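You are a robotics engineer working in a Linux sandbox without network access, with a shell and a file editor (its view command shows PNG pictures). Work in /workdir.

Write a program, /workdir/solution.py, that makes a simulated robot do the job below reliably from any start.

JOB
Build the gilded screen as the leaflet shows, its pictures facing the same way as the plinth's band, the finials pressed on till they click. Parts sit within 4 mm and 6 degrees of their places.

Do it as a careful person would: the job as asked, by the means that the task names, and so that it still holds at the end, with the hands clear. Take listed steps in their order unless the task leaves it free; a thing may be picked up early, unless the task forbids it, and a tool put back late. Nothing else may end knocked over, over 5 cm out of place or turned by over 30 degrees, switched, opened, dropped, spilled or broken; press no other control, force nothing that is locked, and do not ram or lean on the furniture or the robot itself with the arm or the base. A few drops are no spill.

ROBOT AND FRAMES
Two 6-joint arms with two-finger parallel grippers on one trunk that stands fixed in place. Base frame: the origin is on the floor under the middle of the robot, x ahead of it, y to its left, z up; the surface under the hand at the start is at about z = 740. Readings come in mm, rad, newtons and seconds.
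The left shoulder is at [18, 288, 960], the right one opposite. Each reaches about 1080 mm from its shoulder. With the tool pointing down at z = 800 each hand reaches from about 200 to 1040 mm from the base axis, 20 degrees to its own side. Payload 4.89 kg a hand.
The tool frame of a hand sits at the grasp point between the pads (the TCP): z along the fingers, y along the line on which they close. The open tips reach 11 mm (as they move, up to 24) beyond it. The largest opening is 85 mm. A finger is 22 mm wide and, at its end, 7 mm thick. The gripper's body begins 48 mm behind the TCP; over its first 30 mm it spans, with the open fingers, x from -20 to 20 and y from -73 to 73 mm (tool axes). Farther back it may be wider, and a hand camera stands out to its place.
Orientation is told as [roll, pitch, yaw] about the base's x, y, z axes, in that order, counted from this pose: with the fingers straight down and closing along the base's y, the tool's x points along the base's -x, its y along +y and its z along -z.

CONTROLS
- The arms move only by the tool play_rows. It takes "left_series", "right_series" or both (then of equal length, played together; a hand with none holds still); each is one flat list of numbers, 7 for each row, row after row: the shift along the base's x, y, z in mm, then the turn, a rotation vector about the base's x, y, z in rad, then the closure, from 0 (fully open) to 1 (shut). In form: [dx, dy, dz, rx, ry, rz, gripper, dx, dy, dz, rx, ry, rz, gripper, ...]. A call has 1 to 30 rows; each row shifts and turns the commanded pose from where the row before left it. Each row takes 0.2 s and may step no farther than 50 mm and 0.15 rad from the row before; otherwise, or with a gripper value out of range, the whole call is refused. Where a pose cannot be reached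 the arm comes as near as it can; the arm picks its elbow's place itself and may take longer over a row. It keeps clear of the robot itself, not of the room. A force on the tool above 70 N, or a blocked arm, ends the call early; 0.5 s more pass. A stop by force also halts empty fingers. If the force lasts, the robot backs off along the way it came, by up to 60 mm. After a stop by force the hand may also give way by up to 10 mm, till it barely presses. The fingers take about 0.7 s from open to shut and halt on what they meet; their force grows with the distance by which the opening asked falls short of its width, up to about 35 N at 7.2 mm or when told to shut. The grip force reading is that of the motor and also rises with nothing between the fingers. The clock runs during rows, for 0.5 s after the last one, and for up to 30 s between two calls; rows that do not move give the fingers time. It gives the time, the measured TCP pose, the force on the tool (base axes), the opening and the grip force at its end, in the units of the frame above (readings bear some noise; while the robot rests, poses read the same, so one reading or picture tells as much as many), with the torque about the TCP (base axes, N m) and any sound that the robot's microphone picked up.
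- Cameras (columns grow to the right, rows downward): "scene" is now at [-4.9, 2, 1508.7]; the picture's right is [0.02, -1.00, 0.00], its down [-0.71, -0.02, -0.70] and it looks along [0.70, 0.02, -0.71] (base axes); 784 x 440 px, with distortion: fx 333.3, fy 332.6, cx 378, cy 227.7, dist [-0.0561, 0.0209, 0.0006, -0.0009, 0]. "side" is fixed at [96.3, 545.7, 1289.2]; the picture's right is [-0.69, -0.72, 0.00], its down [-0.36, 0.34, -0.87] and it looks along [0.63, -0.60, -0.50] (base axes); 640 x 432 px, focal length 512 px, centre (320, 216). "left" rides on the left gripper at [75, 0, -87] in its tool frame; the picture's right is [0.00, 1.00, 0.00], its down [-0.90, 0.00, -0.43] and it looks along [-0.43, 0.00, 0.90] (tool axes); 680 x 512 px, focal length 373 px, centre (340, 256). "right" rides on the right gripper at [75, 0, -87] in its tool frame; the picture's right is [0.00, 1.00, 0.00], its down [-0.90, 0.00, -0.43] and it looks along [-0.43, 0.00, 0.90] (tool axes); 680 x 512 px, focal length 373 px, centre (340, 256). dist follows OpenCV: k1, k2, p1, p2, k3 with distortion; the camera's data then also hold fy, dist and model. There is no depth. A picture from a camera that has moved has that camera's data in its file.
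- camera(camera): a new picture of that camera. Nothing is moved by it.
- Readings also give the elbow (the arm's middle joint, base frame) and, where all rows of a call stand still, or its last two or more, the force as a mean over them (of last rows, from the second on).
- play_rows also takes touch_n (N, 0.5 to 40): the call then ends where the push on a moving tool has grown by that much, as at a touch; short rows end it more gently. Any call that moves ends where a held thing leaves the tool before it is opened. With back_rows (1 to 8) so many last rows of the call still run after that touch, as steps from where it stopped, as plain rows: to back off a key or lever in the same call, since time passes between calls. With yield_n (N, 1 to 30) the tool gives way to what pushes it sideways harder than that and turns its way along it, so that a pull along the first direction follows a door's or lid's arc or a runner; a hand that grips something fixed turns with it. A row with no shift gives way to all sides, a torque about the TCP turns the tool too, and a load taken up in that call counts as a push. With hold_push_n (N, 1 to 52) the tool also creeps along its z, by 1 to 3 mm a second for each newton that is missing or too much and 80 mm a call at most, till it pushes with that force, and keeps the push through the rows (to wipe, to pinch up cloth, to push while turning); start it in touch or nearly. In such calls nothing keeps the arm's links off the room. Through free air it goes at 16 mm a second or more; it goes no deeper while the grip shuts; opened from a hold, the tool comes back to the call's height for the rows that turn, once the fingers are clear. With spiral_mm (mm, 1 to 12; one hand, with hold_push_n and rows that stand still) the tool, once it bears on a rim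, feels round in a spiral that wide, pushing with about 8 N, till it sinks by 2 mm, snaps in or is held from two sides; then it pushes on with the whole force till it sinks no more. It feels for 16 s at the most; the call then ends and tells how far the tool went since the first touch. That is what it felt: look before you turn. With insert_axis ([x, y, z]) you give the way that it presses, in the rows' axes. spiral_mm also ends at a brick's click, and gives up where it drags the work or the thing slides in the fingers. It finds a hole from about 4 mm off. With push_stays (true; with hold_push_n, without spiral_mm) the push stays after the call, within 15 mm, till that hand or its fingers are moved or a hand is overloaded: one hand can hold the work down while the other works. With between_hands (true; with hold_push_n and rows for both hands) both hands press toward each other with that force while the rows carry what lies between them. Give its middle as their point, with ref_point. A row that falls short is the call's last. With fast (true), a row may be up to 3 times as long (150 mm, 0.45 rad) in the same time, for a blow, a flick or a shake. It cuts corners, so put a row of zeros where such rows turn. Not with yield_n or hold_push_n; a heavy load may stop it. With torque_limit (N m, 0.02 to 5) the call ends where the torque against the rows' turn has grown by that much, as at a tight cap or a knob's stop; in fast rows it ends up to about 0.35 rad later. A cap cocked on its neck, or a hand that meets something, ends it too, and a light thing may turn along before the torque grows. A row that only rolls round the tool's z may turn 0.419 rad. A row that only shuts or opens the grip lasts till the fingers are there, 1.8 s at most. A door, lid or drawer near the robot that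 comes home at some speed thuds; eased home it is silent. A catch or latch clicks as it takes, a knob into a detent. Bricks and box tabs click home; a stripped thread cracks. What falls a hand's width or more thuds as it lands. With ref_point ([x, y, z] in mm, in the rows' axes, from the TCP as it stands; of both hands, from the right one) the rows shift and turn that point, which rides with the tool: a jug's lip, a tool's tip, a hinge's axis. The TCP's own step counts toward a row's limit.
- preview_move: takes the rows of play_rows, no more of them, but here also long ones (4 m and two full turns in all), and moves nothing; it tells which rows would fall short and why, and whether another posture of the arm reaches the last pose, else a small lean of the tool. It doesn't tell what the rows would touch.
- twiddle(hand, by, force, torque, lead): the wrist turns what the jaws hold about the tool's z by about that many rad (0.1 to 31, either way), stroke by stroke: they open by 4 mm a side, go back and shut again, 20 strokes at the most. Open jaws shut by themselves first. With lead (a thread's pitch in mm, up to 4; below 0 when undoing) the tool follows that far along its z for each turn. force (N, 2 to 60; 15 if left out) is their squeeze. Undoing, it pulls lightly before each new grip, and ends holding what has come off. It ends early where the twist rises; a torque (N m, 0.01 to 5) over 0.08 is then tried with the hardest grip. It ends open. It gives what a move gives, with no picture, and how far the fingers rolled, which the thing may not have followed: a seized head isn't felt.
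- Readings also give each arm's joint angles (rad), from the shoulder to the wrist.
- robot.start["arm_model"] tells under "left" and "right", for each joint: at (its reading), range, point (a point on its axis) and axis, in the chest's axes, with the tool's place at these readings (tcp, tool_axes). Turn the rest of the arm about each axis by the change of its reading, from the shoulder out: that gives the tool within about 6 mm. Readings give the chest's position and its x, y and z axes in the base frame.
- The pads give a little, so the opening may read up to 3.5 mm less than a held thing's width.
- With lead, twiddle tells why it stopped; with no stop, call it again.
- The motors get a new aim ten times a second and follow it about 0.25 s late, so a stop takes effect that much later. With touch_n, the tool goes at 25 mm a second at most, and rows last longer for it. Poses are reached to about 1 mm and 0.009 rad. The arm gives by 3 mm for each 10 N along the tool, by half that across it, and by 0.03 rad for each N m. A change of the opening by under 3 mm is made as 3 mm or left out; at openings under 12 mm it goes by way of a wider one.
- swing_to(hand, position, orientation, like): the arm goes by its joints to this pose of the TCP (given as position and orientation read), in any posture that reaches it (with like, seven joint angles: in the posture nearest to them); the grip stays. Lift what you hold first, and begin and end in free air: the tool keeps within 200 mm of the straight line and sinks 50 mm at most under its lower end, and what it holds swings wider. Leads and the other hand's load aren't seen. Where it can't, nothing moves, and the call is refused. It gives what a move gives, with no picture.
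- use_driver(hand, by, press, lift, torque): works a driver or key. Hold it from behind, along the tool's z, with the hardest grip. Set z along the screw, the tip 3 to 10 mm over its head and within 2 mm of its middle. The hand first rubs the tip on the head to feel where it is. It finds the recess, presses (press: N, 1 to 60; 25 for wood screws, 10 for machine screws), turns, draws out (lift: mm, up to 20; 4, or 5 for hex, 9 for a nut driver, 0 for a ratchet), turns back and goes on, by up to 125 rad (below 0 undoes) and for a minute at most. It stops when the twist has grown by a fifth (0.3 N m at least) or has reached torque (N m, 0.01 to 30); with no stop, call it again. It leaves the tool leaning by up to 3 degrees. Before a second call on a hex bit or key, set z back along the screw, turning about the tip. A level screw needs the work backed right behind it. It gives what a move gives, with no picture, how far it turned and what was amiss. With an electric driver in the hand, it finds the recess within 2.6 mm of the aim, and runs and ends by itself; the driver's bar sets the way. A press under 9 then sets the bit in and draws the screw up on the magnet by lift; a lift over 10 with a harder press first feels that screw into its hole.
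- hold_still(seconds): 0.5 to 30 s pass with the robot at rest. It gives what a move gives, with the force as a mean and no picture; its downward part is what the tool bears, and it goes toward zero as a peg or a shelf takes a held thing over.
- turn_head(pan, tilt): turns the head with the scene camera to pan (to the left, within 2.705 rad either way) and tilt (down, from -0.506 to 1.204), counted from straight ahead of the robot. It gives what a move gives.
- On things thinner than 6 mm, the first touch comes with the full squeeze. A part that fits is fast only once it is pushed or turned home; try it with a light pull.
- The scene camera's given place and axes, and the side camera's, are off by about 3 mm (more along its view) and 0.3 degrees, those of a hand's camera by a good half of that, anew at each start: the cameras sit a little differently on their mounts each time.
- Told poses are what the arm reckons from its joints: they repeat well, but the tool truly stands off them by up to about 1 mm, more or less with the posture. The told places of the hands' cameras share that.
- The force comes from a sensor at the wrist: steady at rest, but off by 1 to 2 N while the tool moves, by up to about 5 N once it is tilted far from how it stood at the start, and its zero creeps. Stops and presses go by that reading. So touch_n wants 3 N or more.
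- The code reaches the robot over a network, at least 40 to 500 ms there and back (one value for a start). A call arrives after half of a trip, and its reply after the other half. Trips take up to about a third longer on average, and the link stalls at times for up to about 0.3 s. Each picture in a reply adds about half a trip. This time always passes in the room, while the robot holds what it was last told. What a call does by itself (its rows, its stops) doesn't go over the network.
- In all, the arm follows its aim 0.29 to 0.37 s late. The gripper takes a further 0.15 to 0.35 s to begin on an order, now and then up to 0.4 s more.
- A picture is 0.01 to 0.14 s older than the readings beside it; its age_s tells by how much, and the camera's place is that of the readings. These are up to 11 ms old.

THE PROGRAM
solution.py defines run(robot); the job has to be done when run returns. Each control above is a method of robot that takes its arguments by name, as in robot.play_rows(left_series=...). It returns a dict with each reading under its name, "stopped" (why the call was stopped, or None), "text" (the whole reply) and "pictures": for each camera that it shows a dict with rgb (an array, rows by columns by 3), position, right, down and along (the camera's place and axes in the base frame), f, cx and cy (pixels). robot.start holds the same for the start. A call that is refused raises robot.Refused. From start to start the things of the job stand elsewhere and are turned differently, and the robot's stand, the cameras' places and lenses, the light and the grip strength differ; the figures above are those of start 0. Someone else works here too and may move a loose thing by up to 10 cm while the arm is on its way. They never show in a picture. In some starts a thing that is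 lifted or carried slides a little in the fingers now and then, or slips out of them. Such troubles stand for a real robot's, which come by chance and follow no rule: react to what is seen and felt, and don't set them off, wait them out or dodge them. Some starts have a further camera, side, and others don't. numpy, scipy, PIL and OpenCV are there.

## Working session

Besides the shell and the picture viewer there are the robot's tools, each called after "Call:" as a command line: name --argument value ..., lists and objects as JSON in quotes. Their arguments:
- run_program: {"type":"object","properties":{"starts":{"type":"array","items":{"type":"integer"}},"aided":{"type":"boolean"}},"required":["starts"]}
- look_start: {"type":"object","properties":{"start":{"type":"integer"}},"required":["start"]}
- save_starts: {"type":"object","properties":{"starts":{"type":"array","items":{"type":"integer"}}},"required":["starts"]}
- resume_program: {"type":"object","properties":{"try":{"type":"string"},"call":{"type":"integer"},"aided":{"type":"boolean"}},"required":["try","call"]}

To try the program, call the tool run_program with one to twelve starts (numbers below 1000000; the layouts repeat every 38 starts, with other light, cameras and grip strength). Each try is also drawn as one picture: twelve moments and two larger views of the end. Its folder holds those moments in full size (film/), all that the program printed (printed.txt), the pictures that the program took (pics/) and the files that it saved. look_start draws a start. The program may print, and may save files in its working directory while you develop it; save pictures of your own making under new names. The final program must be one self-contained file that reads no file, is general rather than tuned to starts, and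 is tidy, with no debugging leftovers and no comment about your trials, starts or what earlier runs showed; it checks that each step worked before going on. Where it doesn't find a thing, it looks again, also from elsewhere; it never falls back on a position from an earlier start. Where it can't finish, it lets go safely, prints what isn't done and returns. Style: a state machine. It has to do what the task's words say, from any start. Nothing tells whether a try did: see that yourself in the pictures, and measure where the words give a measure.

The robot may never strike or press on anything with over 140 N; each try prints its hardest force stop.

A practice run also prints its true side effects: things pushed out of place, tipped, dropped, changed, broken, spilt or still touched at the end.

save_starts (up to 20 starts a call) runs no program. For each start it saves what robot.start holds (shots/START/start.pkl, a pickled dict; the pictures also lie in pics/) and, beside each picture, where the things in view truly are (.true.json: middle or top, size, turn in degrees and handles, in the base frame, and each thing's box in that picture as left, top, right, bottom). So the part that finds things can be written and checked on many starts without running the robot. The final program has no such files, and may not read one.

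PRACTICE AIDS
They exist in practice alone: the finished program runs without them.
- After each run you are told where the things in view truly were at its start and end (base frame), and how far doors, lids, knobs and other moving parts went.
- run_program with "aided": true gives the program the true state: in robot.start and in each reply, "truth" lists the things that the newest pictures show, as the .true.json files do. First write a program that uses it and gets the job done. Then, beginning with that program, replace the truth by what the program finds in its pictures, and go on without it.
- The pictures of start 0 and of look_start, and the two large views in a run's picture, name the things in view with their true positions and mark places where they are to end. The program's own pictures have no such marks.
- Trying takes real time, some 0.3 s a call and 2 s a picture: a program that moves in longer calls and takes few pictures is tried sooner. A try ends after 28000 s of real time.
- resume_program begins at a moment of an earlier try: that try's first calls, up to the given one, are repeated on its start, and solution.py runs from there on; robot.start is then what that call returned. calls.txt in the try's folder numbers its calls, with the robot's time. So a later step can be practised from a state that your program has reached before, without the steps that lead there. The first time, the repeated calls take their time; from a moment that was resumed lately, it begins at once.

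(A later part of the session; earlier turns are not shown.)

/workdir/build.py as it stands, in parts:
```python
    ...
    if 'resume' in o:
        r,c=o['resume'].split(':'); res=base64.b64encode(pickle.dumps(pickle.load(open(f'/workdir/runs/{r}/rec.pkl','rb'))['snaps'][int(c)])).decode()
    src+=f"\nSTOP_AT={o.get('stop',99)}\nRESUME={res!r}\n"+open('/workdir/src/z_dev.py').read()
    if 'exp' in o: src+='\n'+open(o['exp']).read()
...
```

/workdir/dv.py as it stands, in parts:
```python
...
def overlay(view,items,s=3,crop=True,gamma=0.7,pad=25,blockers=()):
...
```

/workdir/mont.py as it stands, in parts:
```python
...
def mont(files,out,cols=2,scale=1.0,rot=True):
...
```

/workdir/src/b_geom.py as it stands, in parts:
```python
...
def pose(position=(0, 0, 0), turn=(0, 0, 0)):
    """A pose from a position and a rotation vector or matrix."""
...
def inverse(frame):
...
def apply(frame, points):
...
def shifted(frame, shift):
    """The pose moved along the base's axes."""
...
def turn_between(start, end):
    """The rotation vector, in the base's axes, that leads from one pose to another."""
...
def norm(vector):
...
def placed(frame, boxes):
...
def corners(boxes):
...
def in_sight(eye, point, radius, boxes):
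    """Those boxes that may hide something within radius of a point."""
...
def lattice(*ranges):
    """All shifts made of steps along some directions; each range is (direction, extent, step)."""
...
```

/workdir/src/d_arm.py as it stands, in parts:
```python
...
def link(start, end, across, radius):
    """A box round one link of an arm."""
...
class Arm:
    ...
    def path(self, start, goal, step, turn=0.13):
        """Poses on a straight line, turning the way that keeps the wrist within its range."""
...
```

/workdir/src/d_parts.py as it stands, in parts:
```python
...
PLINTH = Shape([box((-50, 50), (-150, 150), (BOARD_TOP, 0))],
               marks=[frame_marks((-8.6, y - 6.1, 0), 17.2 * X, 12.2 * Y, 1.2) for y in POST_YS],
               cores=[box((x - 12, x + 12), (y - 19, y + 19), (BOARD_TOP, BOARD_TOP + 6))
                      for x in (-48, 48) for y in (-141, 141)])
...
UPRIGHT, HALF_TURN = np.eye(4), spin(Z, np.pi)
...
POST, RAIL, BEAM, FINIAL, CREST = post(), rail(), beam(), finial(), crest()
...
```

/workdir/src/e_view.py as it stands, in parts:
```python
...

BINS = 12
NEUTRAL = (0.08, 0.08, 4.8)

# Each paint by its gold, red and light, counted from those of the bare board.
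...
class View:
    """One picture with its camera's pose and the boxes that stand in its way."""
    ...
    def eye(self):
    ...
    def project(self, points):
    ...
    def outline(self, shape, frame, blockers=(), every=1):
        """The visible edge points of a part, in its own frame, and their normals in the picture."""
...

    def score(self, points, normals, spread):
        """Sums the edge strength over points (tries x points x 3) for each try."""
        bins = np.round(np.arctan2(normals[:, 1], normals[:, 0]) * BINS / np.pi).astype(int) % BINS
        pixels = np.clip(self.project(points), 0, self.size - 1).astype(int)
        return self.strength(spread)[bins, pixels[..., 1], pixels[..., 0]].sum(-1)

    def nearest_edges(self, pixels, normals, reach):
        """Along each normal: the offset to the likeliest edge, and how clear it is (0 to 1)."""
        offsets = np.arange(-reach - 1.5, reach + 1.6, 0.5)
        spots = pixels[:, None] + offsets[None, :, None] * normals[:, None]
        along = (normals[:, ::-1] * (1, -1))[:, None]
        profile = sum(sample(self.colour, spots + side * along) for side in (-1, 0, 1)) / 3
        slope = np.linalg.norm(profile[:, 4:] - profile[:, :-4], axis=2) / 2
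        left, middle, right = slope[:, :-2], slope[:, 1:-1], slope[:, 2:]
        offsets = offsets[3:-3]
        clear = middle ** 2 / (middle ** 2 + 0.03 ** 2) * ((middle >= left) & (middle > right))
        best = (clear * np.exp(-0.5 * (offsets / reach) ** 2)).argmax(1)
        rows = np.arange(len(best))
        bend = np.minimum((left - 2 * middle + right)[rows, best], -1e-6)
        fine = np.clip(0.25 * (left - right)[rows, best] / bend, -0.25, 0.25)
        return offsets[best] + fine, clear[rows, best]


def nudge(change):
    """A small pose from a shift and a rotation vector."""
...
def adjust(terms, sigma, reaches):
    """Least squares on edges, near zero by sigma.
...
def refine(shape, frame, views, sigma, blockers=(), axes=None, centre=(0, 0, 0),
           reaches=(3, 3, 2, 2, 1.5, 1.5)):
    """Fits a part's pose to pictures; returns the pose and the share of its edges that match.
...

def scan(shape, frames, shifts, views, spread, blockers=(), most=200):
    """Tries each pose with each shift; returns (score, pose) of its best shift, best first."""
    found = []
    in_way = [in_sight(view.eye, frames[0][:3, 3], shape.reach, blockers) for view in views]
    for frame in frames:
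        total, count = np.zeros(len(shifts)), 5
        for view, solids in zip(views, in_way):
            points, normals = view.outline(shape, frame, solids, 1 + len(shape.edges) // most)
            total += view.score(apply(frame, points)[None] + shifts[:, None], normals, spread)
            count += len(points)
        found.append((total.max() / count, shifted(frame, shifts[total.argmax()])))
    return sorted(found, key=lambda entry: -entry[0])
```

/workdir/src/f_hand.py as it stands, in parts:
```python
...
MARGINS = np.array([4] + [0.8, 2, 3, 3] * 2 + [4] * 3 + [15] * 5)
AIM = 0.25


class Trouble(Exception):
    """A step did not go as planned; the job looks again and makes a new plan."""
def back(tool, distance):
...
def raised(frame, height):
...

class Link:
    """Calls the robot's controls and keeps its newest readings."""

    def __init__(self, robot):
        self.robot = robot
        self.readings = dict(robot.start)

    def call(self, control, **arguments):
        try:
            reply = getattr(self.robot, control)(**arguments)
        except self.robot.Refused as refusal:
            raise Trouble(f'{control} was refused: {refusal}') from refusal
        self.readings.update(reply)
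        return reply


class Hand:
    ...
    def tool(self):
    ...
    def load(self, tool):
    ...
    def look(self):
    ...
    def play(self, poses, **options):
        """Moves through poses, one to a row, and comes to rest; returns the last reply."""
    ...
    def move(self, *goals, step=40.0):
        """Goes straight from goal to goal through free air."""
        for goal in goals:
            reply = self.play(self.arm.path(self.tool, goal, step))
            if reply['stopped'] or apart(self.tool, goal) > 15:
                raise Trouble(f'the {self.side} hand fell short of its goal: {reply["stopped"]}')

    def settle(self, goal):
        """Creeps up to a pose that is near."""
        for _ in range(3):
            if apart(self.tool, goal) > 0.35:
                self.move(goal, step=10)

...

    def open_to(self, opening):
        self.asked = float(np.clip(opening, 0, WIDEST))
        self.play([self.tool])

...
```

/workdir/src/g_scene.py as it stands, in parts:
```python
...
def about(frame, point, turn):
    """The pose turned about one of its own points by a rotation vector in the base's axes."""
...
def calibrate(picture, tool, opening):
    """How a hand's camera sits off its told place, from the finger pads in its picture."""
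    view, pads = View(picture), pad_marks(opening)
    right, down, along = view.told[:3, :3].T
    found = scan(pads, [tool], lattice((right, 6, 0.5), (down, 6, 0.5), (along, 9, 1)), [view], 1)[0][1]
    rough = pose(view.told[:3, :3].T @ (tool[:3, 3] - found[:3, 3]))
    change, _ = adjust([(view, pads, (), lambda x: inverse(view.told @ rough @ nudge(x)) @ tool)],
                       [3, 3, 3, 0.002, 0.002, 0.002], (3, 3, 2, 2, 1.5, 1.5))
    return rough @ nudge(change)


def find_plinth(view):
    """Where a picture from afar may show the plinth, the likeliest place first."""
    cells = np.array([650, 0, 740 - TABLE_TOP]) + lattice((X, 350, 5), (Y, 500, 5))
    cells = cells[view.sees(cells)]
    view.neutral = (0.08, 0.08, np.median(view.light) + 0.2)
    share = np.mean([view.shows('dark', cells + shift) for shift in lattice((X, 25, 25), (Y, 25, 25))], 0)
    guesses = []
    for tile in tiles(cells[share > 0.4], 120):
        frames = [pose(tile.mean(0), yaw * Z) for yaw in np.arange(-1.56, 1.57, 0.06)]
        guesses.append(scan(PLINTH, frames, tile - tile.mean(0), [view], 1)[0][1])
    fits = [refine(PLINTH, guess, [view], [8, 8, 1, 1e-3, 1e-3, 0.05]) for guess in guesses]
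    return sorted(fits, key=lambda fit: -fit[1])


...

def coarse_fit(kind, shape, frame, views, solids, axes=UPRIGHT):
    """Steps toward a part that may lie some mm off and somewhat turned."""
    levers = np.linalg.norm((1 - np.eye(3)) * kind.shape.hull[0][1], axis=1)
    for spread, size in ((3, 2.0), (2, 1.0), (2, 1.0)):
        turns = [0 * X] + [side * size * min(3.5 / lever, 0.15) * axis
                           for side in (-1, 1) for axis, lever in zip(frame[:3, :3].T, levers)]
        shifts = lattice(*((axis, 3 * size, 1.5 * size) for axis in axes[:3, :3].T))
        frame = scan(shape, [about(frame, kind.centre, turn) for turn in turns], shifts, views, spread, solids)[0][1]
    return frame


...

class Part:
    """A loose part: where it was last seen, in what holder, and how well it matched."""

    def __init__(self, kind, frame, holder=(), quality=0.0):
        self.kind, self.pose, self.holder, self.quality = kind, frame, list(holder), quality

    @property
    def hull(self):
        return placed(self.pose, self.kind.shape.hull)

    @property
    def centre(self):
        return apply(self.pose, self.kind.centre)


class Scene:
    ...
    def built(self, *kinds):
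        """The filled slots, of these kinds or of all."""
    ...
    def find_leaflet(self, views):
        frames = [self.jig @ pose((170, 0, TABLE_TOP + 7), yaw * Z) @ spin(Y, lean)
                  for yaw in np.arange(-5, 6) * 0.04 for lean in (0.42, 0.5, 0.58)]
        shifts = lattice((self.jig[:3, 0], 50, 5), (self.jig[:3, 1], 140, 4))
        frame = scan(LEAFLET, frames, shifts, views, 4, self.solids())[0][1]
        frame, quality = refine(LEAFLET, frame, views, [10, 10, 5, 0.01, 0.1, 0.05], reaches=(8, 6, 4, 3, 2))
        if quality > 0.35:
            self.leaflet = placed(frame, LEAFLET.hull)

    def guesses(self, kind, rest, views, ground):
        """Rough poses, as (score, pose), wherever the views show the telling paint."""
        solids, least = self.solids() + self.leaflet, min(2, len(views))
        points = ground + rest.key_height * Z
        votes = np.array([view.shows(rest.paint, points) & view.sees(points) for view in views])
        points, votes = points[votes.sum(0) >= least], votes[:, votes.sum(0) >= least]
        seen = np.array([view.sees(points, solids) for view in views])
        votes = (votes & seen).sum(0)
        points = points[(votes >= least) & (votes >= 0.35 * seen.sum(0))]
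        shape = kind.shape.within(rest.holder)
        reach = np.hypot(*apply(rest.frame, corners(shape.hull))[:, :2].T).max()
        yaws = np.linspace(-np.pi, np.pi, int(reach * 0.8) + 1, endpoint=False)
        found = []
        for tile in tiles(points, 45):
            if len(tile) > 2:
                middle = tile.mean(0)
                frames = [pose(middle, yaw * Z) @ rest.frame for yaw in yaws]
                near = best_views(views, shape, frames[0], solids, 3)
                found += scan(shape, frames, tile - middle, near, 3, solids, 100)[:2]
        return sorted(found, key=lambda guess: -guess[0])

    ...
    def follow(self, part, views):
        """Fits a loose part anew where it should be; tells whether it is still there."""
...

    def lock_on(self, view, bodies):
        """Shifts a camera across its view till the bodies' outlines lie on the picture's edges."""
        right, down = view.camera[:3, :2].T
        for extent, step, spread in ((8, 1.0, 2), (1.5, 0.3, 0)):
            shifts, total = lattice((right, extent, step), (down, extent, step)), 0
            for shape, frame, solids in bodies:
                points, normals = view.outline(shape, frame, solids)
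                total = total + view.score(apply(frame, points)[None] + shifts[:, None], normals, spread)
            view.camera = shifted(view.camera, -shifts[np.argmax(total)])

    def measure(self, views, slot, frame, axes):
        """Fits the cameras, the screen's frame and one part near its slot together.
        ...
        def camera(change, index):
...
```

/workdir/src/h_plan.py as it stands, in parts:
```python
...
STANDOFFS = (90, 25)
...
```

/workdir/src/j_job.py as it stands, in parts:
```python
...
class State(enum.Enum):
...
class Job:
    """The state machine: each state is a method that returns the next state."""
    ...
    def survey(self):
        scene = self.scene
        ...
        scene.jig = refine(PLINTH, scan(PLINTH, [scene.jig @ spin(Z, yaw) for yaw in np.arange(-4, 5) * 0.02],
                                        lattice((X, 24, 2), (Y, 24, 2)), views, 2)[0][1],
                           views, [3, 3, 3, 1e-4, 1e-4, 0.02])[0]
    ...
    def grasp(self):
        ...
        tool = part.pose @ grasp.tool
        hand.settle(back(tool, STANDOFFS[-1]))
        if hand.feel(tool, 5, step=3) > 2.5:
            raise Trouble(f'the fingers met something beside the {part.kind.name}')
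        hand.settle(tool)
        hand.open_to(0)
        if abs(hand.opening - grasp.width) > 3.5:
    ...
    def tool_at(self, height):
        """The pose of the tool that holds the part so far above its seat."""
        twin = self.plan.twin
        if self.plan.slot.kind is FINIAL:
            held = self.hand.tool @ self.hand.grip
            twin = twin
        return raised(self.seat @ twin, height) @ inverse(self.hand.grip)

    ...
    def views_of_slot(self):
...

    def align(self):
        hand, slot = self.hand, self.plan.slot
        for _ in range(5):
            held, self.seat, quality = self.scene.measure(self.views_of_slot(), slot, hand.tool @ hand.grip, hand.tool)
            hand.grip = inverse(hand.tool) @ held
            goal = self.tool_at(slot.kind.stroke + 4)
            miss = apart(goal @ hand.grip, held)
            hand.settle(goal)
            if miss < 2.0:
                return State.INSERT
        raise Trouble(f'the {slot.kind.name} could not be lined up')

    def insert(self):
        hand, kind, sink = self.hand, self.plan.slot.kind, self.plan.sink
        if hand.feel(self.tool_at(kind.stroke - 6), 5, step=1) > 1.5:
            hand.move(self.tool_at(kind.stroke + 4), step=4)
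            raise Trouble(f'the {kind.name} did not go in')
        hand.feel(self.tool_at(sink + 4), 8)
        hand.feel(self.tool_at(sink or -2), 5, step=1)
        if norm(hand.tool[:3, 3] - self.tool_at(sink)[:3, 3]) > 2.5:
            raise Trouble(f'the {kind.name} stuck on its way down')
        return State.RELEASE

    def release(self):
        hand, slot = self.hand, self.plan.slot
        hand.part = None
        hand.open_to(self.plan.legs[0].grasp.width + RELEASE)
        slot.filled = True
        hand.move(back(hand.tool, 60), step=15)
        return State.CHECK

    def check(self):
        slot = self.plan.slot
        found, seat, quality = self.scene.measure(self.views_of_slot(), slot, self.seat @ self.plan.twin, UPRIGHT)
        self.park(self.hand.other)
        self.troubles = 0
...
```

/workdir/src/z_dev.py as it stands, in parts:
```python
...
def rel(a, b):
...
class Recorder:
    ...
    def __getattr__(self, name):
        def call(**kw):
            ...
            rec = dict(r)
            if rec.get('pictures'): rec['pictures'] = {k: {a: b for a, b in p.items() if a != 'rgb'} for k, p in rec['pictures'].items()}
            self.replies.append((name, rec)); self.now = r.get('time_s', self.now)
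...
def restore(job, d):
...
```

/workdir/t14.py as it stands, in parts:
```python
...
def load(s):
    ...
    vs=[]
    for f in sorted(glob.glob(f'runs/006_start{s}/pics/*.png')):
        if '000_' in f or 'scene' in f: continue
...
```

Call:
run_program --starts '[0]'

```text
start 0: the program ran to its end; ended at 120 s after 119 calls; force stops 0; side effects: none; picture: runs/008_start0/film.png
truly, at the start (base frame, mm): grooved post middle [794.0, 315.0, 848.0], turned -90.0 degrees; grooved post middle [794.0, 260.0, 848.0], turned -90.0 degrees; grooved post middle [794.0, 205.0, 848.0], turned -90.0 degrees; grooved post middle [794.0, 150.0, 848.0], turned -90.0 degrees; short green panel middle [754.0, -390.0, 776.0], turned -90.0 degrees; gilded rail middle [657.0, 160.0, 760.0], turned -162.0 degrees; short green panel middle [699.0, -290.0, 776.0], turned -90.0 degrees; gilded rail middle [659.0, 238.0, 760.0], turned 178.0 degrees; short green panel middle [699.0, -390.0, 776.0], turned -90.0 degrees; gilded rail middle [728.0, 163.0, 760.0], turned -87.0 degrees; lily panel middle [809.0, -390.0, 792.0], turned -90.0 degrees; olive panel middle [754.0, -290.0, 792.0], turned -90.0 degrees; star panel middle [809.0, -290.0, 792.0], turned -90.0 degrees; top beam middle [568.0, -164.0, 761.0], turned -97.0 degrees; sun crest middle [639.0, -390.0, 789.0], turned -90.0 degrees; acorn finial middle [558.0, 330.0, 763.0], turned 111.0 degrees
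truly, at the end (base frame, mm): grooved post middle [794.0, 315.0, 848.0], turned -90.0 degrees; grooved post middle [794.0, 260.0, 848.0], turned -90.0 degrees; grooved post middle [794.0, 205.0, 848.0], turned -90.0 degrees; grooved post middle [794.0, 150.0, 848.0], turned -90.0 degrees; short green panel middle [754.0, -390.0, 776.0], turned -90.0 degrees; gilded rail middle [657.0, 160.0, 760.0], turned -162.0 degrees; short green panel middle [699.0, -290.0, 776.0], turned -90.0 degrees; gilded rail middle [659.0, 238.0, 760.0], turned 178.0 degrees; short green panel middle [699.0, -390.0, 776.0], turned -90.0 degrees; gilded rail middle [728.0, 163.0, 760.0], turned -87.0 degrees; lily panel middle [809.0, -390.0, 792.0], turned -90.0 degrees; olive panel middle [754.0, -290.0, 792.0], turned -90.0 degrees; star panel middle [809.0, -290.0, 792.0], turned -90.0 degrees; top beam middle [568.0, -164.0, 761.0], turned -97.0 degrees; sun crest middle [639.0, -390.0, 789.0], turned -90.0 degrees; acorn finial middle [558.0, 330.0, 763.0], turned 111.0 degrees
```

```bash
cd /workdir && cat $(ls -d runs/* | tail -1)/log.txt
```

```text
x+: 0.1,0.1,0.2 0.1,0.1,0.2 0.1,0.1,0.2 1.2,0.3,0.3 1.2,0.3,0.3 1.2,0.3,0.3 1.2,0.3,0.3 1.2,0.3,0.3 2.2,0.2,0.2 2.2,0.1,0.2 2.2,0.1,0.2 2.2,0.1,0.2
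x-: 0.0,0.0,0.0 0.0,0.0,0.0 0.0,0.0,0.0 0.0,0.0,0.0 -1.0,0.0,0.1 -0.9,0.1,-0.1 -0.9,0.1,0.0 -0.9,0.1,0.0 -2.2,0.0,0.0 -2.2,0.1,-0.1 -2.2,0.0,0.0 -2.2,0.0,0.0
y+: 0.0,0.0,0.0 0.0,0.0,0.0 0.3,1.0,0.1/-0,-0,2 0.3,1.0,0.1 0.2,1.0,0.1 0.3,1.0,0.1 0.3,1.9,0.3 0.2,1.9,0.2 0.2,1.9,0.2 0.2,1.9,0.2 0.2,1.9,0.2 0.3,2.9,0.1
y-: -0.1,0.0,0.0 0.0,-1.1,-0.1 0.0,-1.0,-0.1 0.0,-1.0,-0.1 0.0,-1.0,-0.1 0.0,-1.0,-0.1 0.0,-1.9,-0.2 0.0,-1.8,-0.2 0.0,-1.9,-0.1 0.0,-1.9,-0.1 0.0,-1.8,-0.2 0.0,-3.3,-0.1
z-: 0.0,0.0,0.1 0.0,0.0,0.1 -0.1,0.2,-1.1/0,-1,2 -0.1,0.2,-1.0 -0.1,0.2,-1.1 -0.1,0.2,-1.1 -0.1,0.2,-1.1 -0.1,0.3,-1.9 -0.1,0.3,-1.8 -0.1,0.3,-1.9 -0.1,0.3,-1.9 -0.1,0.3,-1.8
rx+: 0.0,0.0,-0.1 0.0,0.0,-0.1 0.0,0.0,-0.1 0.0,-0.1,-0.1/9,0,-0 0.0,-0.1,-0.1/9,0,-0 0.0,-0.1,-0.1/9,0,-0 0.0,-0.1,-0.1/9,0,-0 0.1,0.6,-0.1/17,1,0 0.1,0.6,-0.2/17,1,0 0.1,0.6,-0.2/17,1,0
rx-: 0.0,0.0,0.0 -0.1,0.0,0.0 -0.1,0.0,0.0 -0.2,-0.3,-0.1/-8,-0,0 -0.1,-0.3,0.0/-8,-0,0 -0.1,-0.3,-0.1/-8,-0,0 -0.1,-0.3,-0.1/-8,-0,0 -0.1,-0.3,-0.1/-8,-0,0 -0.2,-0.4,-0.1/-17,-1,-0 -0.3,-0.4,-0.2/-17,-1,-0
ry+: 0.1,0.0,0.0 0.1,0.0,0.0 0.0,0.0,0.0 0.0,0.0,0.0 0.1,0.1,-0.1/-0,9,-0 0.1,0.0,0.0/-0,9,-0 0.1,0.0,0.0/-0,9,-0 0.1,0.0,0.0/-0,9,-0 0.4,0.0,-0.1/-0,18,0 0.2,0.0,0.0/-0,18,0
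x+touch: 0.0,0.0,0.0 0.0,0.0,0.0 0.0,0.0,0.0 1.1,0.4,0.0 1.1,0.3,-0.1 1.1,0.3,0.0 1.1,0.3,0.0 1.1,0.3,0.0
x+yield: 0.7,0.0,0.1 0.7,-0.1,-0.1 0.7,0.0,0.0 0.7,-0.1,0.0 0.7,0.0,0.0 1.8,-0.3,-0.1 1.8,-0.3,-0.3 1.8,-0.3,-0.2
xy: 0.9,1.5,0.3 3.1,2.5,0.3 4.2,3.6,0.1 5.2,5.4,0.3 6.1,6.7,0.3 8.0,8.5,-0.4
down: 0.0,-0.4,-4.5 -0.1,-0.2,-9.5 0.0,-0.3,-14.8 -0.1,-0.1,-19.7 -0.1,-0.1,-24.7 0.2,0.0,-29.4
```

```bash
cd /workdir && cat > rp.py <<'E'
"""offline access to a recorded run"""
from dv import *
STOP_AT=99; RESUME=None
exec(compile(open('/workdir/src/z_dev.py').read(),'z_dev.py','exec'))
class Run:
    def __init__(s,name):
        s.dir=glob.glob(f'/workdir/runs/{name}*')[0] if not os.path.isdir(f'/workdir/runs/{name}') else f'/workdir/runs/{name}'
        s.R=pickle.load(open(s.dir+'/rec.pkl','rb')); s.rep=s.R['replies']
        files=[f for f in sorted(glob.glob(s.dir+'/pics/*.png')) if not os.path.basename(f).startswith('000_')]
        cams=[i+1 for i,(n,r) in enumerate(s.rep) if n=='camera']; s.files=dict(zip(cams,files[-len(cams):]))
    def reply(s,n):
        name,r=s.rep[n-1]; r=copy.deepcopy(r)
        if name=='camera':
            for p in r['pictures'].values(): p['rgb']=cv2.imread(s.files[n])[:,:,::-1].copy()
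        return r
    def job(s,n):
        """the job with the newest snapshot before call n and the readings after call n-1"""
        class Rob:
            start=dict(s.R['start']); Refused=ZeroDivisionError
            def __getattr__(r,name):
                def call(**k):
                    r.n+=1; assert s.rep[r.n-1][0]==name,(r.n,name,s.rep[r.n-1][0]); return s.reply(r.n)
                return call
        rob=Rob(); rob.n=n-1; j=Job(rob); ks=[k for k in s.R['snaps'] if k<n]
        if ks: restore(j,s.R['snaps'][max(ks)])
        for name,r in s.rep[:n-1]:
            if name!='refused': j.link.readings.update(r)
        return j
    def view(s,n):
        j=s.job(n); side=list(s.rep[n-1][1]['pictures'])[0]
        return j.hands[side=='right'].look() if side!='scene' else View(s.reply(n)['pictures']['scene'])
E
cat > t22.py <<'E'
from rp import *
r=Run('007'); print(len(r.files),list(r.files.items())[:3])
j=r.job(62); h=j.hands[0]; sc=j.scene; sc.parts.pop(0); slot=sc.steps[0][0]
V=[r.view(62),r.view(63)]
f=sc.jig@pose((.2,-123+1,23))
held,seat,q=sc.measure(V,slot,f,h.tool); print(rel(seat,held),q)
ims=[]
for v in V:
    im=overlay(v,[(POST.shape,held),(PLINTH,sc.jig)],2,crop=False); ims.append(im[100:900,300:1100])
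mont(ims,'v/a.png',2,1,True)
E
python t22.py
```

```text
59 [(3, '/workdir/runs/007_start0/pics/004_scene.png'), (5, '/workdir/runs/007_start0/pics/006_left.png'), (7, '/workdir/runs/007_start0/pics/009_left.png')]
[ 1.21109725  3.27830758 25.34710756  0.39732601  0.29072103  5.5363739 ] 0.5376151686078074
```

View /workdir/v/a.png

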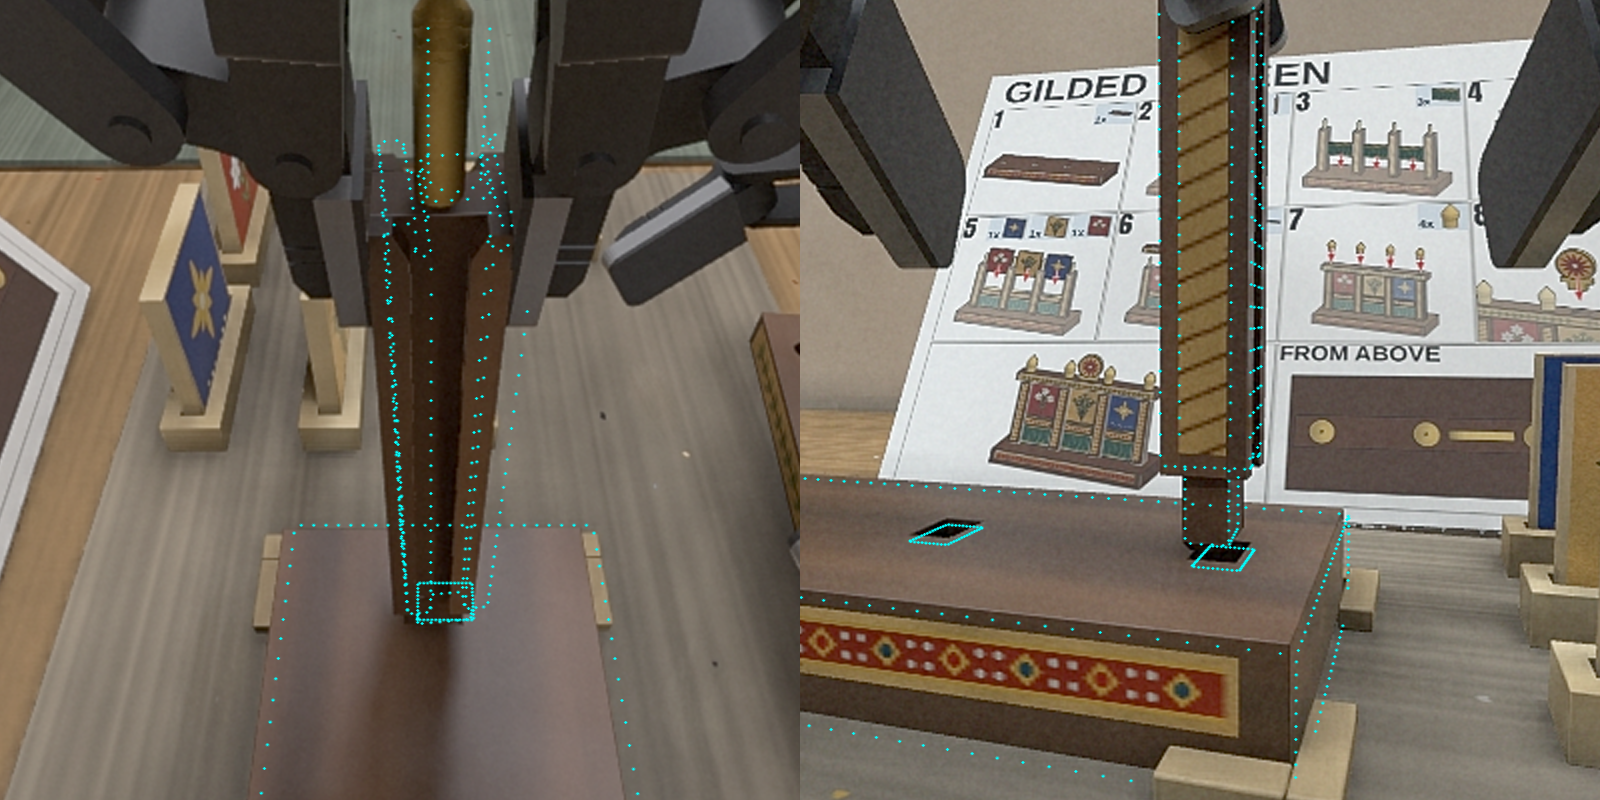

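```bash
cd /workdir && python - <<'E'
p='src/e_view.py'; s=open(p).read()
a=s.index('    def score(self'); b=s.index('    def nearest_edges')
s=s[:a]+'''    def score(self, points, normals, spread):
        """For each try in points (tries x points x 3): how many lie within spread mm of an edge."""
        if not points.size:
            return np.zeros(len(points))
        pixels = spread * self.focal[0] / norm(points[0].mean(0) - self.eye)
        strength = self.strength(min(SPREADS, key=lambda size: abs(size - pixels)))
        bins = np.round(np.arctan2(normals[:, 1], normals[:, 0]) * BINS / np.pi).astype(int) % BINS
        columns, rows = np.clip(self.project(points), 0, self.size - 1).astype(int).T
        return strength[bins, rows.T, columns.T].sum(-1)

'''+s[b:]
s=s.replace("BINS = 12\n","BINS = 12\nSPREADS = (0, 1, 2, 3, 5)\n")
a=s.index('def scan(')
s=s[:a]+'''def scan(shape, frames, shifts, views, spread, blockers=(), most=200, pull=0.0):
    """Tries each pose with each shift; returns (score, pose) of its best shift, best first.

    Each mm of shift costs pull, which settles what the pictures leave open.
    """
    found = []
    in_way = [in_sight(view.eye, frames[0][:3, 3], shape.reach, blockers) for view in views]
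    for frame in frames:
        total, count = np.zeros(len(shifts)), 5
        for view, solids in zip(views, in_way):
            points, normals = view.outline(shape, frame, solids, 1 + len(shape.edges) // most)
            total += view.score(apply(frame, points)[None] + shifts[:, None], normals, spread)
            count += len(points)
        total = total / count - pull * np.linalg.norm(shifts, axis=1)
        found.append((total.max(), shifted(frame, shifts[total.argmax()])))
    return sorted(found, key=lambda entry: -entry[0])
'''
open(p,'w').write(s)

p='src/g_scene.py'; s=open(p).read()
s=s.replace("(along, 9, 1)), [view], 1)","(along, 9, 1)), [view], 0.27)")
s=s.replace("tile - tile.mean(0), [view], 1)","tile - tile.mean(0), [view], 3)")
s=s.replace("views, 4, self.solids())[0][1]","views, 5, self.solids())[0][1]")
s=s.replace("near, 3, solids, 100)","near, 2.5, solids, 100)")
a=s.index('def coarse_fit('); b=s.index('class Part:')
s=s[:a]+'''def coarse_fit(kind, shape, frame, views, solids, sigma, axes=UPRIGHT):
    """Steps toward a part that may be off by about twice sigma, along and about the given axes."""
    axes = axes[:3, :3].T
    arms = corners(kind.shape.hull) - kind.centre
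    levers = [np.linalg.norm(np.cross(arms, axis @ frame[:3, :3]), axis=1).max() for axis in axes]
    for step, count in ((2.0, 4), (1.0, 2), (1.0, 1), (0.5, 2)):
        shifts = lattice(*((axis, min(count * step, 2.4 * most), step) for axis, most in zip(axes, sigma)))
        turns = [0 * X] + [times * step / lever * axis for axis, lever, most in zip(axes, levers, sigma[3:])
                           for times in (-1, 1, -2, 2, -3, 3, -4, 4)[:2 * count]
                           if abs(times) * step / lever < 2.4 * most]
        frames = [about(frame, kind.centre, turn) for turn in turns]
        found = scan(shape, frames, shifts, views, 0.7 * step, solids, pull=0.003)
        frame = max(found, key=lambda entry: entry[0] - 0.05 * norm(turn_between(frame, entry[1])))[1]
    return frame


def polish(kind, shape, frame, views, solids):
    frame = coarse_fit(kind, shape, frame, views, solids, [2.5, 2.5, 2.5, 0.08, 0.08, 0.08])
    return refine(shape, frame, views, [2, 2, 2, 0.05, 0.05, 0.05], solids, centre=kind.centre)


class Body:
    """A shape at a pose in a joint fit; sigma bounds how it may move about its pivot."""

    def __init__(self, shape, frame, blockers, sigma, pivot=None):
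        self.shape, self.frame, self.blockers, self.sigma = shape, frame, blockers, sigma
        self.pivot = frame if pivot is None else pivot

    def moved(self, change):
        return self.pivot @ nudge(change) @ inverse(self.pivot) @ self.frame


def lock_on(view, bodies):
    """Shifts a camera across its view till the bodies' outlines lie on the picture's edges."""
    right, down = view.camera[:3, :2].T
    for extent, step in ((9, 1.5), (2, 0.4)):
        shifts, total = lattice((right, extent, step), (down, extent, step)), 0
        for body in bodies:
            points, normals = view.outline(body.shape, body.frame, body.blockers)
            total = total + view.score(apply(body.frame, points)[None] + shifts[:, None], normals, 0.8 * step)
        view.camera = shifted(view.camera, -shifts[np.argmax(total)])


def fit_together(views, bodies):
    """Fits cameras and bodies to each other; returns the bodies' poses and how well each matches."""
    count = len(bodies)
    terms = [(view, body.shape, in_sight(view.eye, body.frame[:3, 3], body.shape.reach, body.blockers),
              lambda change, b=b, v=v: inverse(views[v].camera @ nudge(change[6 * (count + v):][:6]))
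              @ bodies[b].moved(change[6 * b:][:6]))
             for b, body in enumerate(bodies) for v, view in enumerate(views)]
    sigma = [body.sigma for body in bodies] + [[2, 2, 2, 0.004, 0.004, 0.005]] * len(views)
    change, matches = adjust(terms, np.ravel(sigma), (3, 3, 2, 2, 1.5, 1.5))
    change, matches = change.reshape(-1, 6), matches.reshape(count, -1, 2).sum(1)
    for view, step in zip(views, change[count:]):
        view.camera = view.camera @ nudge(step)
    return [body.moved(step) for body, step in zip(bodies, change)], matches[:, 0] / (matches[:, 1] + 5)


'''+s[b:]
a=s.index('    def lock_on(self')
s=s[:a]+'''    def measure(self, views, slot, frame, sigma, axes=UPRIGHT):
        """Fits the cameras, the screen's frame and one part near its slot together.

        The jig is then taken to be where the first view shows it. Returns the part's pose, the
        pose that its anchors leave for it, and the share of its edges that match.
        """
        kind, told = slot.kind, views[0].camera
        others = [other for other in self.built(POST, BEAM) if other is not slot]
        hull, solids = placed(frame, kind.shape.hull), self.solids(slot)
        bodies = [Body(PLINTH, self.jig, solids[len(PLINTH.cores):] + hull, [1e-4] * 6)]
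        bodies += [Body(other.kind.shape, self.jig @ other.seat, self.solids(slot, other) + hull,
                        [0.5, 0.5, 0.2, 0.003, 0.003, 2 / other.kind.shape.hull[0][1][1] ** 2]) for other in others]
        for view in views:
            lock_on(view, bodies)
        fit_together(views, bodies)
        frame = coarse_fit(kind, kind.shape, views[0].camera @ inverse(told) @ frame, views, solids,
                           np.maximum(sigma, [0.7, 0.7, 0.7, 0, 0, 0]), axes)
        bodies.append(Body(kind.shape, frame, solids, sigma, pose(apply(frame, kind.centre), axes[:3, :3])))
        frames, quality = fit_together(views, bodies)
        joint = apply(self.jig, slot.joint)
        offsets = [apply(frames[1 + others.index(other)] @ inverse(self.jig @ other.seat), joint) - joint
                   for other in slot.anchors]
        seat = shifted(self.jig @ slot.seat, np.mean(offsets or [0 * X], 0) * (1, 1, 0))
        drift = told @ inverse(views[0].camera)
        level = pose(apply(drift, joint), turn_between(UPRIGHT, drift) * Z) @ pose(-joint)
        self.jig = level @ self.jig
        for view in views:
            view.camera = level @ view.camera
        return level @ frames[-1], level @ seat, quality[-1]
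'''
open(p,'w').write(s)
E
cat > t22.py <<'E'
from rp import *
r=Run('007')
j=r.job(38); sc=j.scene; p=sc.parts[0]; a=p.pose.copy(); print(np.round(p.centre,1))
V=[r.view(38)]; sc.follow(p,V); V+=[r.view(40)]; sc.follow(p,V); print(np.round(p.centre,1)); print(*LOG,sep='\n')
grip=inverse(r.job(49).hands[0].tool)@p.pose
for n in (52,57,62,67,72,77,82,87):
    j=r.job(n); h=j.hands[0]; sc=j.scene; sc.parts.pop(0); slot=sc.steps[0][0]
    V=[r.view(n),r.view(n+1)]; t=time.time()
    held,seat,q=sc.measure(V,slot,h.tool@grip,[3,.5,3,.01,.05,.01],h.tool); print(np.round(rel(seat,held)[:3],2),round(q,2),np.round(rel(h.tool@grip,held),2),np.round(rel(np.eye(4),sc.jig)[[0,1,2,5]],2),round(time.time()-t,1))
    if n==62: ims=[overlay(v,[(POST.shape,held),(PLINTH,sc.jig)],2,crop=False)[100:900,300:1100] for v in V]
mont(ims,'v/a.png',2,.8,True)
E
python t22.py
```

```text
[794.9 148.9 843.7]
[793.2 151.9 843.2]
  follow post True q 0.66 [-2.16, 4.13, -1.94, 0.04, 0.47, 0.57]
  follow post True q 0.63 [-0.13, -0.63, 1.5, 0.48, -0.05, -0.09]
[ 1.89  3.54 32.16] 0.68 [ 1.98 -1.17 -0.9  -0.26 -0.39 -0.22] [ 7.1302e+02 -4.7090e+01  7.8123e+02 -3.3000e-01] 0.5
[-1.72 -0.64 24.49] 0.7 [ 1.7  -0.54 -0.96 -0.32 -0.23 -0.09] [ 7.1261e+02 -4.7580e+01  7.8094e+02 -1.4000e-01] 0.5
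[ 0.17  1.66 22.  ] 0.67 [ 1.72 -0.33 -0.68 -0.24 -0.33 -0.22] [ 7.1285e+02 -4.7790e+01  7.8111e+02 -2.2000e-01] 0.5
[-1.01  0.37 23.6 ] 0.68 [ 1.75 -0.72 -0.53 -0.26 -0.28 -0.69] [ 7.1269e+02 -4.7390e+01  7.8138e+02 -1.6000e-01] 0.5
[-0.56  0.28 21.54] 0.69 [ 1.97 -0.55 -0.15 -0.18 -0.39 -0.58] [ 7.1276e+02 -4.7440e+01  7.8161e+02 -2.2000e-01] 0.5
[ 0.73 -0.23 24.31] 0.67 [ 1.64 -0.65 -0.48 -0.22 -0.28 -0.22] [ 7.1288e+02 -4.7320e+01  7.8132e+02 -2.5000e-01] 0.5
[-1.53 -1.53 22.15] 0.69 [ 1.36 -0.48 -0.76 -0.27 -0.23 -0.12] [ 7.1264e+02 -4.7550e+01  7.8125e+02 -1.9000e-01] 0.5
[-0.49 -0.13 24.  ] 0.68 [ 1.85 -0.84 -0.13 -0.22 -0.29 -0.31] [ 7.1292e+02 -4.7260e+01  7.8148e+02 -2.1000e-01] 0.5
```

View /workdir/v/a.png

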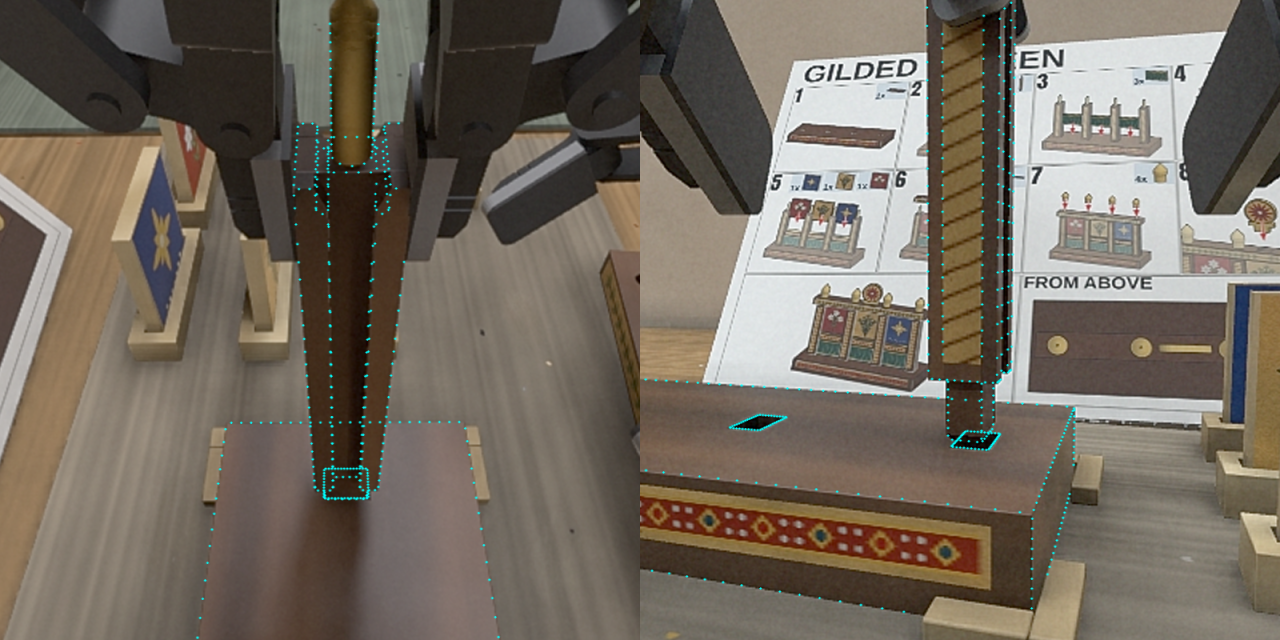

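```bash
cd /workdir && python - <<'E'
p='src/f_hand.py'; s=open(p).read()
s=s.replace('''AIM = 0.25
''','''# How far from the tool's axis a camera has its target, clear of the fingers.
AIM = 0.25
# The motors' aim moves in whole mm and in turns of this size.
TURN_STEP = np.radians(0.5)
''')
s=s.replace('''class Link:''','''def on_grid(start, goal):
    """The pose nearest to a goal that whole steps of the motors' aim lead to."""
    turn = np.round(turn_between(start, goal) / TURN_STEP) * TURN_STEP
    return pose(start[:3, 3] + np.round(goal[:3, 3] - start[:3, 3]), pose(turn=turn)[:3, :3] @ start[:3, :3])


class Link:''')
s=s.replace("reply = self.play(self.arm.path(self.tool, goal, step))","reply = self.play(self.arm.path(self.tool, on_grid(self.tool, goal), step))")
a=s.index('    def settle('); b=s.index('    def open_to')
s=s[:a]+'''    def aim(self, goal, point):
        """Brings a point in the tool's frame to where a goal has it, leaning a little if that helps."""
        def miss(tool):
            return norm((apply(tool, point) - apply(goal, point))[:2]) + 12 * norm(turn_between(tool, goal))

        for _ in range(3):
            leans = lattice((X, 2 * TURN_STEP, TURN_STEP), (Y, 2 * TURN_STEP, TURN_STEP))
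            turned = [pose((0, 0, 0), lean) @ on_grid(self.tool, goal) for lean in leans]
            options = [on_grid(self.tool, shifted(tool, apply(goal, point) - apply(tool, point))) for tool in turned]
            best = min(options, key=miss)
            if miss(self.tool) < miss(best) + 0.1 and abs(self.tool[2, 3] - best[2, 3]) < 1.5:
                break
            self.move(best, step=8)

    def feel(self, goal, force, step=4.0):
        """Goes toward a pose till the push has grown by force; returns how many mm are left."""
        self.play(self.arm.path(self.tool, on_grid(self.tool, goal), step, 0.04), touch_n=force)
        return norm(self.tool[:3, 3] - goal[:3, 3])

'''+s[b:]
open(p,'w').write(s)

p='src/j_job.py'; s=open(p).read()
s=s.replace("lattice((X, 24, 2), (Y, 24, 2)), views, 2)","lattice((X, 24, 2), (Y, 24, 2)), views, 1.6)")
s=s.replace("""        hand.settle(back(tool, STANDOFFS[-1]))
        if hand.feel(tool, 5, step=3) > 2.5:
            raise Trouble(f'the fingers met something beside the {part.kind.name}')
        hand.settle(tool)
""","""        hand.move(back(tool, STANDOFFS[-1]), step=8)
        if hand.feel(tool, 5, step=3) > 2.5:
            raise Trouble(f'the fingers met something beside the {part.kind.name}')
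""")
s=s.replace("""        twin = self.plan.twin
        if self.plan.slot.kind is FINIAL:
            held = self.hand.tool @ self.hand.grip
            twin = twin
        return raised(self.seat @ twin, height) @ inverse(self.hand.grip)""","""        return raised(self.seat @ self.plan.twin, height) @ inverse(self.hand.grip)""")
a=s.index('    def align(self)'); b=s.index('    def release(self)')
s=s[:a]+'''    def align(self):
        hand, slot = self.hand, self.plan.slot
        kind = slot.kind
        tip = (0, 0, corners(kind.shape.hull)[:, 2].min())
        loose = 0.06 if kind is FINIAL else 0.01
        for _ in range(5):
            held, self.seat, quality = self.scene.measure(
                self.views_of_slot(), slot, hand.tool @ hand.grip, [3, 0.5, 3, loose, 0.06, loose], hand.tool)
            hand.grip = inverse(hand.tool) @ held
            goal = self.tool_at(kind.stroke + 4)
            miss = norm(apply(goal @ hand.grip, tip) - apply(held, tip))
            hand.aim(goal, apply(hand.grip, tip))
            if miss < 2.0:
                return State.INSERT
        raise Trouble(f'the {kind.name} could not be lined up')

    def insert(self):
        hand, kind, sink = self.hand, self.plan.slot.kind, self.plan.sink
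        over = hand.tool
        if hand.feel(raised(over, -10), 5, step=1) > 1.5:
            hand.move(over, step=4)
            raise Trouble(f'the {kind.name} did not go in')
        if kind.stroke > sink + 20:
            hand.feel(self.tool_at(sink + 4), 8)
        low = self.tool_at(sink)[2, 3]
        hand.feel(raised(hand.tool, low - hand.tool[2, 3] - (0 if sink else 3)), 5, step=1)
        if hand.tool[2, 3] > low + 2.5:
            raise Trouble(f'the {kind.name} stuck on its way down')
        return State.RELEASE

'''+s[b:]
s=s.replace("self.seat @ self.plan.twin, UPRIGHT)","self.seat @ self.plan.twin,\n                                                  [1, 1, 3, 0.02, 0.02, 0.02])")
open(p,'w').write(s)
E
python build.py dev stop=19
```

```text
(no output)
```

Call:
run_program --starts '[0]'

```text
start 0: the program ran to its end; ended at 300 s after 145 calls; force stops 0; side effects: screen olive is still touched; picture: runs/009_start0/film.png
truly, at the start (base frame, mm): grooved post middle [794.0, 315.0, 848.0], turned -90.0 degrees; grooved post middle [794.0, 260.0, 848.0], turned -90.0 degrees; grooved post middle [794.0, 205.0, 848.0], turned -90.0 degrees; grooved post middle [794.0, 150.0, 848.0], turned -90.0 degrees; short green panel middle [754.0, -390.0, 776.0], turned -90.0 degrees; gilded rail middle [657.0, 160.0, 760.0], turned -162.0 degrees; short green panel middle [699.0, -290.0, 776.0], turned -90.0 degrees; gilded rail middle [659.0, 238.0, 760.0], turned 178.0 degrees; short green panel middle [699.0, -390.0, 776.0], turned -90.0 degrees; gilded rail middle [728.0, 163.0, 760.0], turned -87.0 degrees; lily panel middle [809.0, -390.0, 792.0], turned -90.0 degrees; olive panel middle [754.0, -290.0, 792.0],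 turned -90.0 degrees; star panel middle [809.0, -290.0, 792.0], turned -90.0 degrees; top beam middle [568.0, -164.0, 761.0], turned -97.0 degrees; sun crest middle [639.0, -390.0, 789.0], turned -90.0 degrees; acorn finial middle [558.0, 330.0, 763.0], turned 111.0 degrees
truly, at the end (base frame, mm): grooved post middle [714.0, -4.0, 852.0], turned -91.0 degrees; grooved post middle [714.0, 78.0, 852.0], turned 89.0 degrees; grooved post middle [714.0, -86.0, 852.0], turned -90.0 degrees; grooved post middle [714.0, -168.0, 852.0], turned 90.0 degrees; short green panel middle [754.0, -390.0, 776.0], turned -90.0 degrees; gilded rail middle [657.0, 160.0, 760.0], turned -162.0 degrees; short green panel middle [699.0, -290.0, 776.0], turned -90.0 degrees; gilded rail middle [659.0, 238.0, 760.0], turned 178.0 degrees; short green panel middle [699.0, -390.0, 776.0], turned -90.0 degrees; gilded rail middle [728.0, 163.0, 760.0], turned -87.0 degrees; lily panel middle [809.0, -390.0, 792.0], turned -90.0 degrees; olive panel middle [755.0, -290.0, 793.0], turned -90.0 degrees; star panel middle [809.0, -290.0, 792.0], turned -90.0 degrees; top beam middle [568.0, -164.0, 761.0], turned -97.0 degrees; sun crest middle [639.0, -390.0, 789.0], turned -90.0 degrees; acorn finial middle [563.0, 331.0, 762.0], turned 34.0 degrees
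built 4 calls 145 t 300 real 497 GRA:gree
```

```bash
cd /workdir && cat > lg.sh <<'E'
#!/bin/bash
# lg.sh RUN [pattern] : the log without calls
d=$(ls -d /workdir/runs/$1* | tail -1); grep -v "^   #" $d/log.txt | grep -E "${2:-.}" | cut -c1-${3:-200}
E
chmod +x lg.sh; ./lg.sh 009 "plan|measure|TROUBLE|Error|File|follow" 150
```

```text
  plan post -123.0 cost 1.89 sink 0 from [80.53, 194.14, 62.02] [('left', 22, 44, [0.0, -3.9, 130.4], [0.0, 0.26, -0.97])]
  follow post True q 0.68 [-1.75, 4.54, -1.17, 0.86, 0.06, 0.8]
  follow post True q 0.66 [-0.03, -0.56, -0.08, -0.26, 0.01, -0.01]
  measure 2 views q 0.68 part-seat [3.78, 2.21, 34.32, -0.37, 0.69, -179.94] moved [1.36, -2.26, 1.15, -0.51, -0.24, -0.59] anchor [0.0, 0.0] jig [712
  measure 2 views q 0.67 part-seat [-0.32, 0.0, 24.17, -0.37, 0.16, 179.59] moved [0.57, -0.1, 0.31, 0.03, -0.03, -0.65] anchor [0.0, 0.0] jig [712.89
  measure 2 views q 0.72 part-seat [0.06, -0.26, 0.21, 0.01, 0.01, -179.54] moved [0.05, 0.25, -0.15, -0.01, 0.01, 0.64] anchor [0.0, 0.0] jig [712.39
  plan post -41.0 cost 1.86 sink 0 from [81.19, 251.69, 62.9] [('left', 22, 44, [0.0, 0.0, 130.9], [0.0, 0.0, -1.0])]
  follow post True q 0.5 [3.04, -8.99, 8.01, -4.09, -0.17, 6.03]
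  follow post True q 0.5 [-0.83, 3.81, -2.46, 2.16, 0.24, -5.08]
  measure 2 views q 0.7 part-seat [-0.15, -6.21, 25.18, 1.48, -1.89, -179.89] moved [-1.08, 2.69, -6.41, 1.6, 0.93, 0.03] anchor [0.0, 0.0] jig [713.3
  measure 2 views q 0.69 part-seat [-0.38, 0.4, 24.3, -0.65, -0.43, -179.61] moved [0.1, 0.33, -0.17, 0.1, -0.38, 0.29] anchor [0.0, -0.0] jig [713.46
  measure 2 views q 0.64 part-seat [-0.41, -0.01, 0.41, -0.28, 0.02, -179.98] moved [0.52, -0.65, 0.59, -0.01, -0.18, 0.03] anchor [-0.0, 0.0] jig [71
  plan post 41.0 cost 1.86 sink 0 from [80.87, 357.44, 62.26] [('left', 22, 44, [0.0, 0.0, 130.9], [0.0, 0.0, -1.0])]
  follow post True q 0.57 [-1.89, 2.62, -0.41, 0.41, 0.45, 0.77]
  follow post True q 0.57 [0.14, 0.87, -0.6, 0.26, -0.07, -0.11]
  measure 2 views q 0.68 part-seat [1.35, 0.61, 32.38, -0.5, -0.47, 0.35] moved [-0.13, -0.33, -0.09, -0.5, -0.23, 0.02] anchor [-0.0, 0.0] jig [713.0
  measure 2 views q 0.67 part-seat [-0.58, 0.48, 24.55, -0.37, -0.61, -0.24] moved [-0.03, -0.27, 0.76, 0.13, 0.03, 0.04] anchor [0.0, -0.0] jig [713.
  measure 2 views q 0.68 part-seat [-0.3, 0.39, 0.47, 0.07, 0.13, -0.38] moved [-0.33, 1.24, 0.38, 0.07, 0.13, -0.33] anchor [0.0, 0.0] jig [713.26, -
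  plan post 123.0 cost 1.81 sink 0 from [80.91, 302.48, 62.42] [('left', 22, 44, [0.0, 0.0, 130.9], [0.0, 0.0, -1.0])]
  follow post True q 0.5 [1.66, -11.67, 0.69, -4.75, -1.03, 4.09]
  follow post True q 0.57 [-2.09, 8.2, -1.5, 3.7, 0.96, -3.74]
  measure 2 views q 0.68 part-seat [0.1, -1.73, 31.43, 0.35, -1.21, -179.51] moved [0.53, 3.11, 0.1, 0.82, -0.07, 1.23] anchor [0.0, 0.0] jig [713.26,
  measure 2 views q 0.69 part-seat [0.01, 0.16, 24.16, 1.64, -0.43, 179.8] moved [0.02, -0.6, -0.46, 0.24, -0.04, -0.01] anchor [0.0, 0.0] jig [713.47
  measure 2 views q 0.71 part-seat [-0.26, 0.02, 0.45, 0.26, -0.01, 179.44] moved [0.11, -0.11, 0.69, -0.01, -0.17, -0.58] anchor [0.0, -0.0] jig [713
  plan green panel 82.0 cost 3.93 sink 34 from [-13.05, -247.38, -5.42] [('right', 8, 30, [0.0, 0.0, 51.1], [0.0, 0.0, -1.0])]
  follow green panel True q 0.47 [7.55, -0.64, -2.33, -1.25, -2.87, -0.21]
  follow green panel True q 0.64 [-0.96, -3.17, -6.03, -12.48, 3.1, 0.11]
  TROUBLE the fingers met something beside the green panel
```

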